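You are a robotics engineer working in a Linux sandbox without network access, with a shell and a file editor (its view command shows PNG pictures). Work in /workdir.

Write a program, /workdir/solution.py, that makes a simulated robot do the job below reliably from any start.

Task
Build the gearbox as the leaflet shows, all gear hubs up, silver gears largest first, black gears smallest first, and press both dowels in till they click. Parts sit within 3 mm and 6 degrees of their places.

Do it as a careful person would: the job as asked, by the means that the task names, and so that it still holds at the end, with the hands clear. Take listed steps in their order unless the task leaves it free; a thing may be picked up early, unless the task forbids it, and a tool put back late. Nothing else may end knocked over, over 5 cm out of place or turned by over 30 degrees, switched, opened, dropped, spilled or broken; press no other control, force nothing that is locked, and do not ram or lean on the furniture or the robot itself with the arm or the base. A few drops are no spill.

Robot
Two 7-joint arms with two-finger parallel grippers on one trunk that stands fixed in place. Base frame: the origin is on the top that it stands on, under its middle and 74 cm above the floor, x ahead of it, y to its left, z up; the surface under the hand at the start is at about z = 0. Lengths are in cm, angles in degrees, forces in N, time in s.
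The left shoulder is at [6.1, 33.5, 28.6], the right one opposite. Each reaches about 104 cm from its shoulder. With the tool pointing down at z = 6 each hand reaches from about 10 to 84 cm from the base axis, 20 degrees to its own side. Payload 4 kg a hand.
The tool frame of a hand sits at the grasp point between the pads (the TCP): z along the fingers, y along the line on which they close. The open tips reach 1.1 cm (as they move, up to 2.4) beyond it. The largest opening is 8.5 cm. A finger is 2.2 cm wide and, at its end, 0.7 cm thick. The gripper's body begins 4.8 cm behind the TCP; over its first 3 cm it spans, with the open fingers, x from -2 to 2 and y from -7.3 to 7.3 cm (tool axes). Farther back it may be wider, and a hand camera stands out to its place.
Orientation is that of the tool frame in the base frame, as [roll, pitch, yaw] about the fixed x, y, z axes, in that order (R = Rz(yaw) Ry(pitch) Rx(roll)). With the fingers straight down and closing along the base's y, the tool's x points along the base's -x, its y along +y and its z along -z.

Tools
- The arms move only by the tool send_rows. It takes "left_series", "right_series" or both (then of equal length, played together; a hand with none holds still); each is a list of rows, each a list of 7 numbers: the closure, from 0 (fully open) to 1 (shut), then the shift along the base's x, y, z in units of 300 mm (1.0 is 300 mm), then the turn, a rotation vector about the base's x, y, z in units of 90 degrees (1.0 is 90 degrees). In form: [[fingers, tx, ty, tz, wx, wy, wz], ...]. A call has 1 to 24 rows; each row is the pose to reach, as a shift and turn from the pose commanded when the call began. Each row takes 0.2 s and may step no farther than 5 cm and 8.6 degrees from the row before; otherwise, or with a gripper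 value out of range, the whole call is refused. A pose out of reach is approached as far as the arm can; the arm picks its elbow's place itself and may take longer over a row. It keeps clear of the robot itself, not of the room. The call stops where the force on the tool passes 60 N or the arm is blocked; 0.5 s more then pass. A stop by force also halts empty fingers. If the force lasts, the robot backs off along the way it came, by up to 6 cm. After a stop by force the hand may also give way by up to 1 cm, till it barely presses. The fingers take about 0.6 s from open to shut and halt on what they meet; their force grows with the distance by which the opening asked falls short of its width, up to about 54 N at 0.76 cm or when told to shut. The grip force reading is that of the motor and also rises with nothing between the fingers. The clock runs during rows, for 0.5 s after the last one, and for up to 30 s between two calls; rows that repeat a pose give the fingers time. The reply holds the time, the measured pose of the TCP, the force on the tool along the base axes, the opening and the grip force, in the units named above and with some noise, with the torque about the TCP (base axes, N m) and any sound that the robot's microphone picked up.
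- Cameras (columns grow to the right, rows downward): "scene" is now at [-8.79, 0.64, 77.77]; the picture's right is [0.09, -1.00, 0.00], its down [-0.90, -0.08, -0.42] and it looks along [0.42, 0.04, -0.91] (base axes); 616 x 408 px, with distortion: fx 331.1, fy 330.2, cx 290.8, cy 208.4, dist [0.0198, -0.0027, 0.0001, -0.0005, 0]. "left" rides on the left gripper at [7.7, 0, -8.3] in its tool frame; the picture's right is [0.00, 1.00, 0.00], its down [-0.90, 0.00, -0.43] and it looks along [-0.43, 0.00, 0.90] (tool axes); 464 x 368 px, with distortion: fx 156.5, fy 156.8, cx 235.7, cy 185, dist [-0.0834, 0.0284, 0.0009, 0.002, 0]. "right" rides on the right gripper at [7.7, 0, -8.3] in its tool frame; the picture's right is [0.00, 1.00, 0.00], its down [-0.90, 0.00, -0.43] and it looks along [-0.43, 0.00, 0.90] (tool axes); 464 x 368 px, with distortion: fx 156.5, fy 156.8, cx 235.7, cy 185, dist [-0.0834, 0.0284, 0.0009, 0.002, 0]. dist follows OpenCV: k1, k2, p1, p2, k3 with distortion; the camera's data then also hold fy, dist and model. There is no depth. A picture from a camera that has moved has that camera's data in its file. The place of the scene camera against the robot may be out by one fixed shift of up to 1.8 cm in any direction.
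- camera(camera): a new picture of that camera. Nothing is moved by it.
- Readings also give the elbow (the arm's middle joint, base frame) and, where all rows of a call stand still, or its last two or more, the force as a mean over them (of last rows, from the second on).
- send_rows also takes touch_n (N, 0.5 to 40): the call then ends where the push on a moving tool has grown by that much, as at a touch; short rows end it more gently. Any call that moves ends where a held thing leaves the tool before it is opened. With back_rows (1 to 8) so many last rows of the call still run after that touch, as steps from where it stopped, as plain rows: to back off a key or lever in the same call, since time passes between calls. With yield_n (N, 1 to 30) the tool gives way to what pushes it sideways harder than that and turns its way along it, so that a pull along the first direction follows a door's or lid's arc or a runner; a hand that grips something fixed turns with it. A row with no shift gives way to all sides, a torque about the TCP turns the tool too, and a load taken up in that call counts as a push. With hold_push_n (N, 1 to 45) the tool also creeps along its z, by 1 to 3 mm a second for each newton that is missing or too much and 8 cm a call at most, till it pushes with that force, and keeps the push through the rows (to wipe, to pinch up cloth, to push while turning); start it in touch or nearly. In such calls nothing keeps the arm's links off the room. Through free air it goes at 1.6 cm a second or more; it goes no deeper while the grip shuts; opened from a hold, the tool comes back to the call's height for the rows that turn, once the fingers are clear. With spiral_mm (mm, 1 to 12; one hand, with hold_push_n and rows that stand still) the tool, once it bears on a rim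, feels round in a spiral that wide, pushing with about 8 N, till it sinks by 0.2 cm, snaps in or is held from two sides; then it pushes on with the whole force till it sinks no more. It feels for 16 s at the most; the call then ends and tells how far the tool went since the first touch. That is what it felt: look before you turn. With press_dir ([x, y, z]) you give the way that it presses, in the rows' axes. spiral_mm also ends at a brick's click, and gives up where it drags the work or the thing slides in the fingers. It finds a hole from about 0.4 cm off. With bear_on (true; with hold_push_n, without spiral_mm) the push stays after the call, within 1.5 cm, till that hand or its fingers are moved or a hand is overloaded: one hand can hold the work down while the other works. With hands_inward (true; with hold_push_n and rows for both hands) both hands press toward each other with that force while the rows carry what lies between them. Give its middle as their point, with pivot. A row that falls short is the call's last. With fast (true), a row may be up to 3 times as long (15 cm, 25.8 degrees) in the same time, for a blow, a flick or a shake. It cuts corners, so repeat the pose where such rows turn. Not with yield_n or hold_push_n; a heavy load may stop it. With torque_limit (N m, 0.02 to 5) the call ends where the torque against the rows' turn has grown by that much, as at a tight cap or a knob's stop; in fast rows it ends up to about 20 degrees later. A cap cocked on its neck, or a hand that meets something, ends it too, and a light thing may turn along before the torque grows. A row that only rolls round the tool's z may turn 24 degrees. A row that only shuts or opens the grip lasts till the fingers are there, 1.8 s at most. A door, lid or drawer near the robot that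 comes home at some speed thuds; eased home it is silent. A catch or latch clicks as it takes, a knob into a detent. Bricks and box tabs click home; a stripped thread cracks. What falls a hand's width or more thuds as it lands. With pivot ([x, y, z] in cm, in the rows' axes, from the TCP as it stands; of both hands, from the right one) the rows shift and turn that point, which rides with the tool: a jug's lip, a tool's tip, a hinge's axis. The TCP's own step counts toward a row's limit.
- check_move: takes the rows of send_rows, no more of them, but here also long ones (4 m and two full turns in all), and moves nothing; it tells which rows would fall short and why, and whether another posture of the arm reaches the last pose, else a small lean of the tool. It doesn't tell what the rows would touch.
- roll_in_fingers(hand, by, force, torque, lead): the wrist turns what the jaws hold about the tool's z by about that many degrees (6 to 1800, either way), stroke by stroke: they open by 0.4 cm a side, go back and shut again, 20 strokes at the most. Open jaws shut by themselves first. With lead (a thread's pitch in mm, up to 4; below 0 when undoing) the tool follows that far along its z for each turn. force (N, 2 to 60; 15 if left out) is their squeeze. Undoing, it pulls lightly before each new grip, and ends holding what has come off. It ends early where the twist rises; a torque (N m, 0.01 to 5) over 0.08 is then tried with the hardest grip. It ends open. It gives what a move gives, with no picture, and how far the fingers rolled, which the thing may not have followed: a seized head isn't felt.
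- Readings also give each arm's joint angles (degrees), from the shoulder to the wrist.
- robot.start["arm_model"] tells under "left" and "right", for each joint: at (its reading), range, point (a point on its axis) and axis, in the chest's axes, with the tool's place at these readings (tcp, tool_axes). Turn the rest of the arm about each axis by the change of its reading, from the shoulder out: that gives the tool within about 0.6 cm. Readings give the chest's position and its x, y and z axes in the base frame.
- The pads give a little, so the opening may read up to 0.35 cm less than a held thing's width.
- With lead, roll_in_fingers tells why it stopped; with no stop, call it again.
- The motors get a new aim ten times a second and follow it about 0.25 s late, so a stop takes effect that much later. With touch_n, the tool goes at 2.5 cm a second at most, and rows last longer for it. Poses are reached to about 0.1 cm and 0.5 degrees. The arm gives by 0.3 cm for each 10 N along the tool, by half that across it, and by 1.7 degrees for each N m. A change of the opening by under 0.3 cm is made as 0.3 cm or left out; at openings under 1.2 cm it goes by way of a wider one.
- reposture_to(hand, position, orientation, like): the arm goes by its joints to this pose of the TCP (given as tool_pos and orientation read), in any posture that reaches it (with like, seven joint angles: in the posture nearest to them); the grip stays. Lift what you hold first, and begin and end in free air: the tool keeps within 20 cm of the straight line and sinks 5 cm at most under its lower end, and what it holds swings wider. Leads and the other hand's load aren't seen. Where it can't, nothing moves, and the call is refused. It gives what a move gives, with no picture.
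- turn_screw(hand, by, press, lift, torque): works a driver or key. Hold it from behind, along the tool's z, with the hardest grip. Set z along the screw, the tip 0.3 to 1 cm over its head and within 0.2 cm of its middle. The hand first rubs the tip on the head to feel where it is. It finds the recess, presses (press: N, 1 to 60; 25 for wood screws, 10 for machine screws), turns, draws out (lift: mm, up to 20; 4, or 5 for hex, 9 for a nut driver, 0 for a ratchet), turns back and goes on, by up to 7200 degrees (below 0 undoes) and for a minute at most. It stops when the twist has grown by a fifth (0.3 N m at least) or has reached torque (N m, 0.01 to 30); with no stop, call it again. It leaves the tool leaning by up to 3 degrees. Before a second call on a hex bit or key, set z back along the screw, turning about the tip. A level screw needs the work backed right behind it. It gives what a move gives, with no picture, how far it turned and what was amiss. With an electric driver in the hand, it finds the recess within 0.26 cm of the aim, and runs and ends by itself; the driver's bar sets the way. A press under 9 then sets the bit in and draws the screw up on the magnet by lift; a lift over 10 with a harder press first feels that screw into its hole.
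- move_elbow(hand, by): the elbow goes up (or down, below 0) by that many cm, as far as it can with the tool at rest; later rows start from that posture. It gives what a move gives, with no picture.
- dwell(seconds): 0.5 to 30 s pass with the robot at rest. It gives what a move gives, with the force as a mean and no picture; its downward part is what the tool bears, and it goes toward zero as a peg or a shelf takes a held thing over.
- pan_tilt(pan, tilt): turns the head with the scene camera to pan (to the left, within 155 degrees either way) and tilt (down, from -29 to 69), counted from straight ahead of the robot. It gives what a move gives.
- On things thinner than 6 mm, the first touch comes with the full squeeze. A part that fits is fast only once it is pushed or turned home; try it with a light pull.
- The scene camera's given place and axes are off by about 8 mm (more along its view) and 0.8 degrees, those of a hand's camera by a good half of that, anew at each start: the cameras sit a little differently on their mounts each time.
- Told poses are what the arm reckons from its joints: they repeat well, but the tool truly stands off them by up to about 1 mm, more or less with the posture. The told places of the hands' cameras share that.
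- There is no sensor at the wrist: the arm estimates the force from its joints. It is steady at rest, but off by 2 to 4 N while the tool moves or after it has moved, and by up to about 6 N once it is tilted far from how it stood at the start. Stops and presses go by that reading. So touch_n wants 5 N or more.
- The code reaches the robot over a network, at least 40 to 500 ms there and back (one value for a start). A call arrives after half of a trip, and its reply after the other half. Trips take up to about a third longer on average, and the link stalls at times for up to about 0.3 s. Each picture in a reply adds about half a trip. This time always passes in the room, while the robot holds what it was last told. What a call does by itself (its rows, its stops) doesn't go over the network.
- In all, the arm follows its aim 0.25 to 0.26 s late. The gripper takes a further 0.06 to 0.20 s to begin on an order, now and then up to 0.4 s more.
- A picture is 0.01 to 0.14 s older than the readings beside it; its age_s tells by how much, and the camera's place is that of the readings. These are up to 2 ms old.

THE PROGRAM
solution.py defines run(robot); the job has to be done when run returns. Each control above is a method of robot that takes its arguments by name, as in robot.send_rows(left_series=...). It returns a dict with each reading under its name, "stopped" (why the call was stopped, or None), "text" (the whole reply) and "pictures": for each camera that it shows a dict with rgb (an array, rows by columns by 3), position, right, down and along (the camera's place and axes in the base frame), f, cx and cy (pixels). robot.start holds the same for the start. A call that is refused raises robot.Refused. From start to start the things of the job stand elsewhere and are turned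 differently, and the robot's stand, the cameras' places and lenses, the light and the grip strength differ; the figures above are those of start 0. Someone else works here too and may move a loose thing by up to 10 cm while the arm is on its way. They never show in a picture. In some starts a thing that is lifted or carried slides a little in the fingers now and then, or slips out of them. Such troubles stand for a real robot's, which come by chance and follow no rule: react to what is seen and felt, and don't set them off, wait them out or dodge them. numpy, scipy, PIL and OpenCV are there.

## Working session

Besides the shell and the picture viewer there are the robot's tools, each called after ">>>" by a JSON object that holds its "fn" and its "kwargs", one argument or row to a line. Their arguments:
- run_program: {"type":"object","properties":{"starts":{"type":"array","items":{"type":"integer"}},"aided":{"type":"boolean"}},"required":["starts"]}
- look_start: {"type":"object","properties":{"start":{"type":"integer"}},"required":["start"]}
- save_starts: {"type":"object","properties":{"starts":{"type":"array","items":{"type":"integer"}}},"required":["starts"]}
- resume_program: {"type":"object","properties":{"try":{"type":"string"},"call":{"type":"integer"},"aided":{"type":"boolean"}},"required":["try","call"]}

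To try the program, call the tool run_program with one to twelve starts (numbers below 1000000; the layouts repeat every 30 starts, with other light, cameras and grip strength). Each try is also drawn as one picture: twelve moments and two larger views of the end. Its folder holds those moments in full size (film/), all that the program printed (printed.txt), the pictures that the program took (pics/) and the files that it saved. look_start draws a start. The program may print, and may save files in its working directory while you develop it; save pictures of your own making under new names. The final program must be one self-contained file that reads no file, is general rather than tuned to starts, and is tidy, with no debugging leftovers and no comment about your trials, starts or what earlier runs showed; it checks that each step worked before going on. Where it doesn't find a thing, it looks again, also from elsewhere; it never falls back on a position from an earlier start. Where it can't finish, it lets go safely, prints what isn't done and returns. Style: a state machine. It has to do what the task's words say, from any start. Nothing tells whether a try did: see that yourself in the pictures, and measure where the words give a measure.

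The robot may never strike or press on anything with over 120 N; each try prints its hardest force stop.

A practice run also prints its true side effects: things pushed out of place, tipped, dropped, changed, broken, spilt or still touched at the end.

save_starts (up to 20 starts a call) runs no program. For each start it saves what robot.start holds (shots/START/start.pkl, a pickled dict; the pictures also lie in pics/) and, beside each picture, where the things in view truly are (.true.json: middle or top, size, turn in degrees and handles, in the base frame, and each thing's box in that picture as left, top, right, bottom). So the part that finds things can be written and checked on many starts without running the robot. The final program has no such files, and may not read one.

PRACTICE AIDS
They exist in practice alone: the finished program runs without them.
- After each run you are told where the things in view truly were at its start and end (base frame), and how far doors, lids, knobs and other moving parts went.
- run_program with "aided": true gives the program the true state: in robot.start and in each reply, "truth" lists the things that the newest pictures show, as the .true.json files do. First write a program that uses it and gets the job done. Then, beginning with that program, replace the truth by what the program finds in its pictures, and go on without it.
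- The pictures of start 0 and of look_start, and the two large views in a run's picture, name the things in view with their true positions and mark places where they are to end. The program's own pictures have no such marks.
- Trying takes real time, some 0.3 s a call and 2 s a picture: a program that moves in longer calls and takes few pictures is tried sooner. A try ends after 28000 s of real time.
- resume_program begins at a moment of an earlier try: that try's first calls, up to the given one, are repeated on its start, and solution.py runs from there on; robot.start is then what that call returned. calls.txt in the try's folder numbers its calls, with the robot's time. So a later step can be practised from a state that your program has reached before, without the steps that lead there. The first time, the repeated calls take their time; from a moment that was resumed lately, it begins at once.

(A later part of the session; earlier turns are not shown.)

View /workdir/v/hubs_068.png

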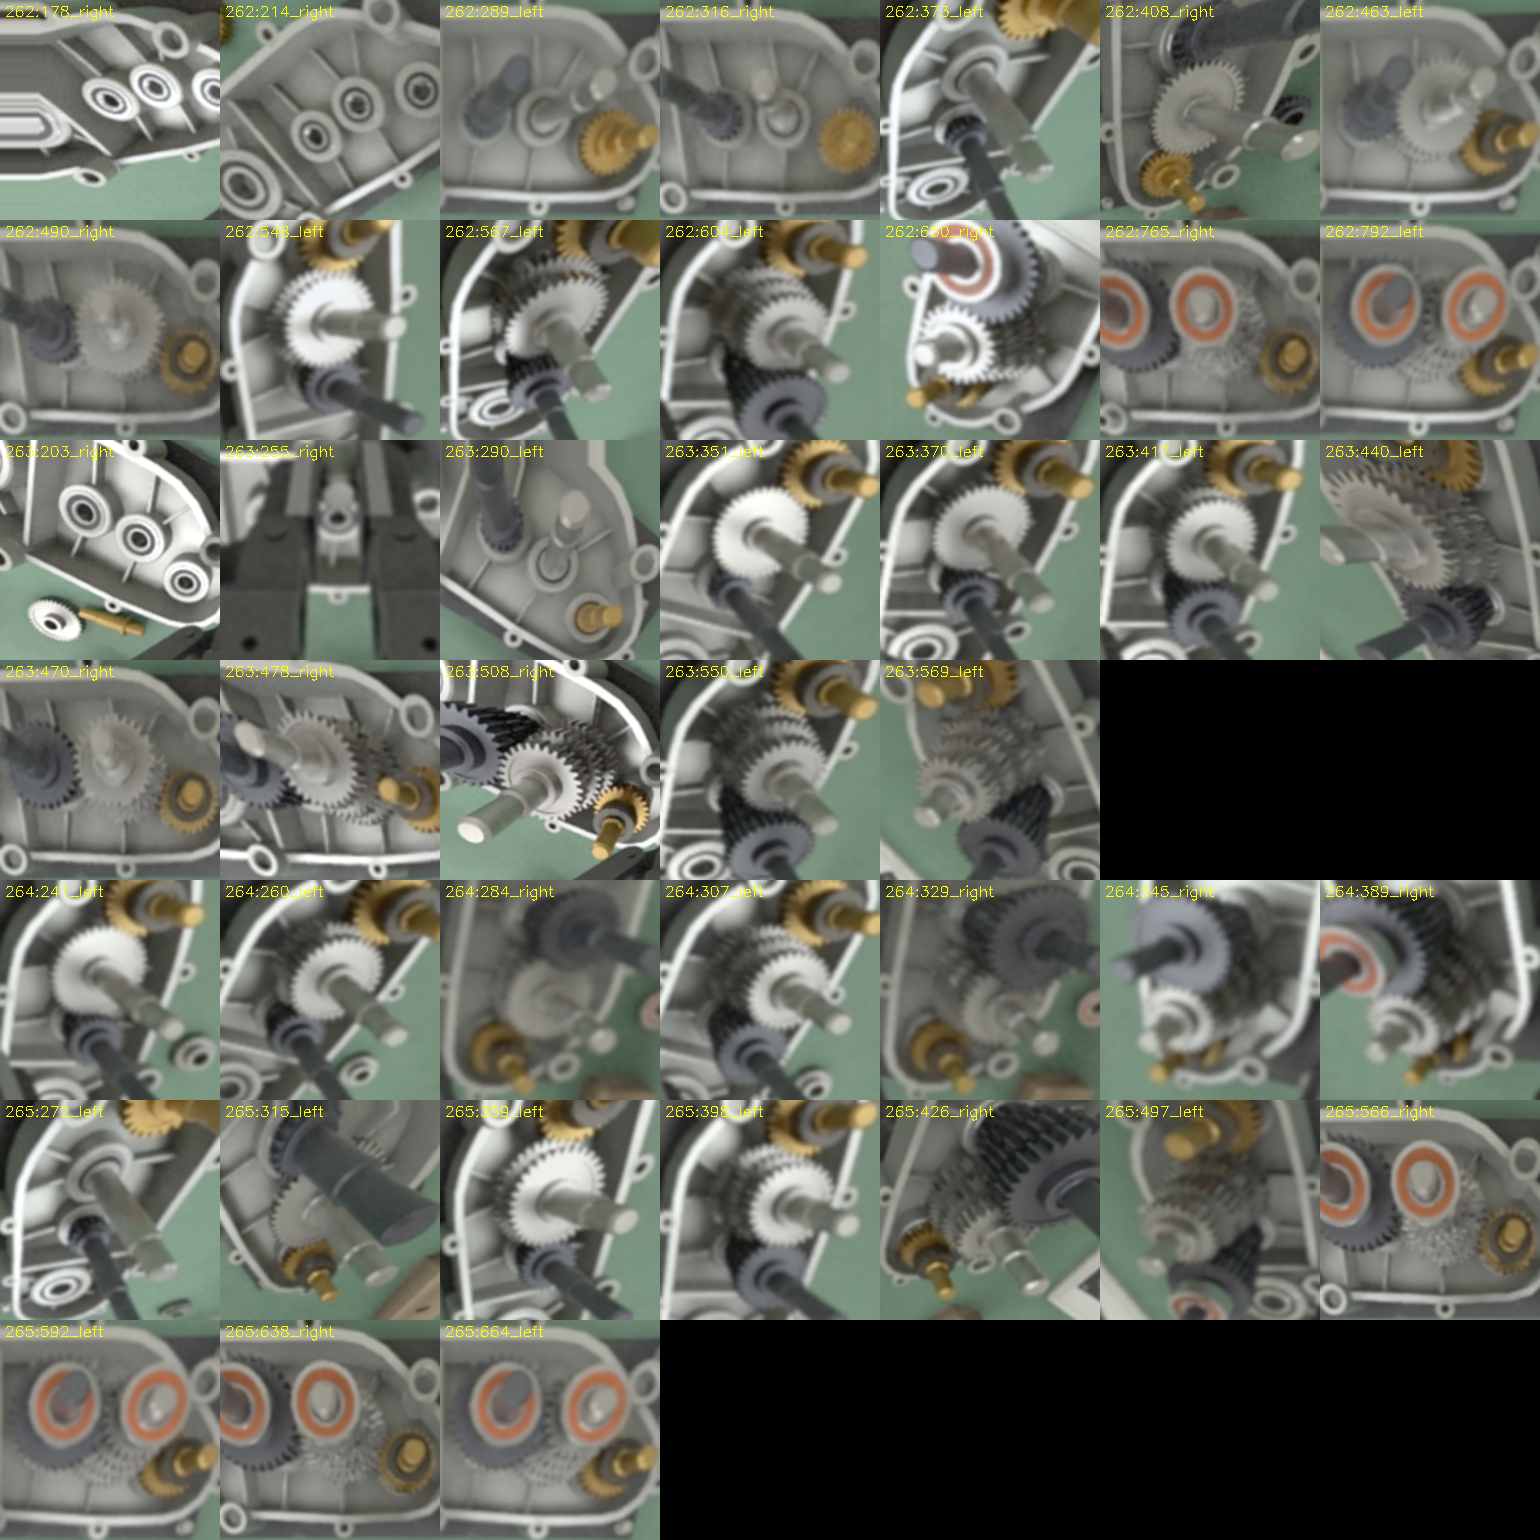

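View /workdir/v/hubs_069.png

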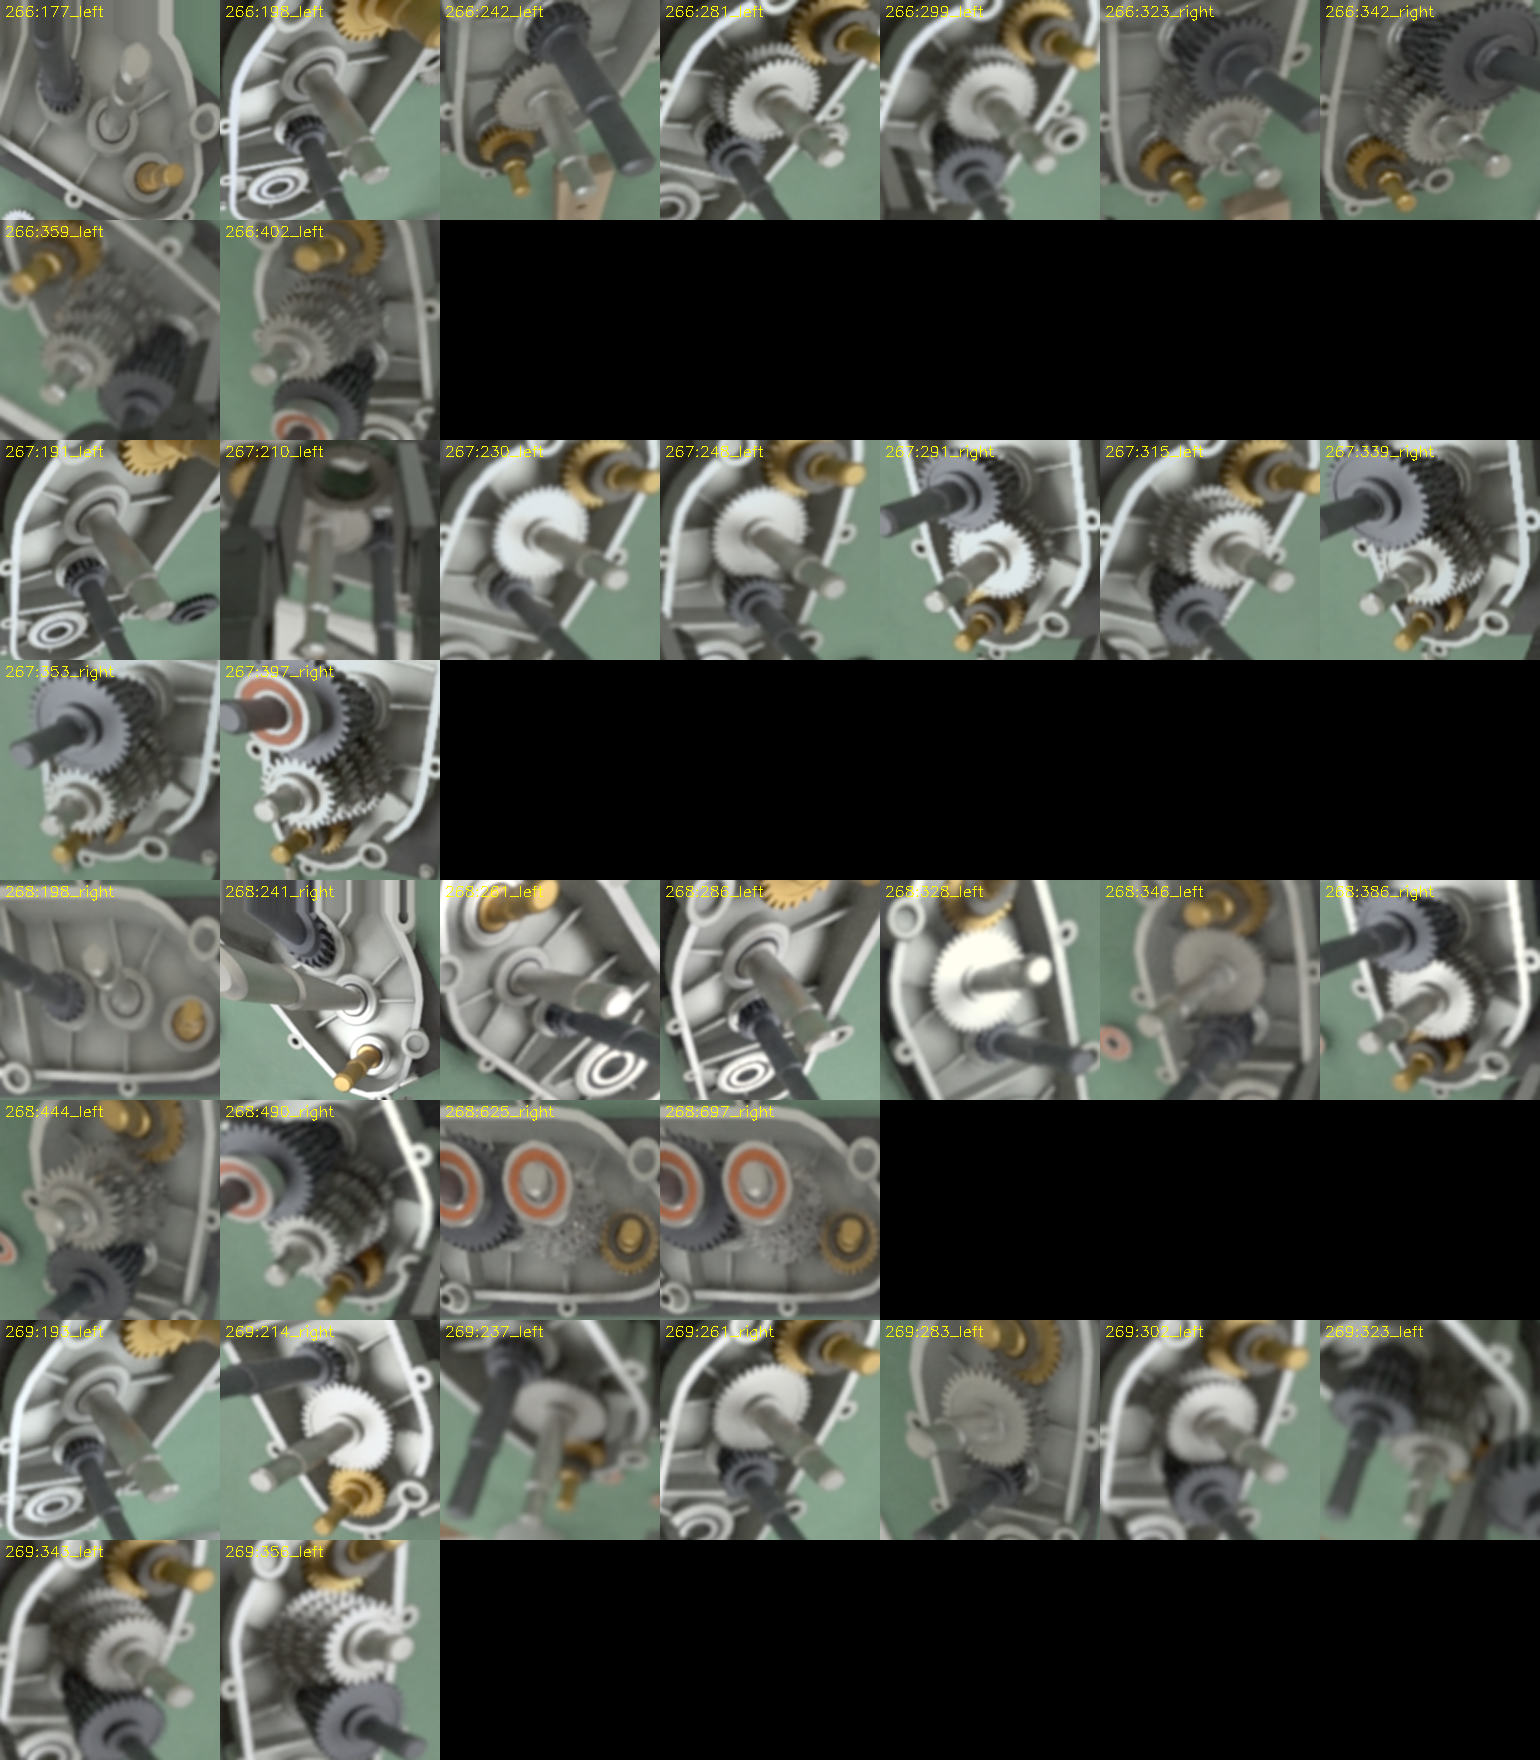

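```bash
cd /workdir && cmp solution.py final_v4.py && python -m py_compile solution.py && grep -c "^def run" solution.py && tail -4 solution.py && head -4 solution.py && grep -nE "truth|pickle|open\(|\.json|\.pkl" solution.py; for d in runs/06[789]_*; do echo $d $(grep -c "slipped" $d/printed.txt) $(grep -c "not where" $d/printed.txt); done
```

```text
1


def run(robot):
    Job(robot).run()
"""Builds the gearbox: shafts, gears, ratchet and bearings in the leaflet's order, then the two dowels.

Lengths are in cm, angles in degrees and forces in N; places are in the robot's base frame.
"""
runs/067_start258 0 1
runs/067_start259 0 1
runs/067_start260 0 0
runs/067_start261 0 0
runs/068_start262 3 1
runs/068_start263 2 0
runs/068_start264 0 0
runs/068_start265 3 0
runs/069_start266 0 0
runs/069_start267 0 0
runs/069_start268 2 1
runs/069_start269 0 0
```

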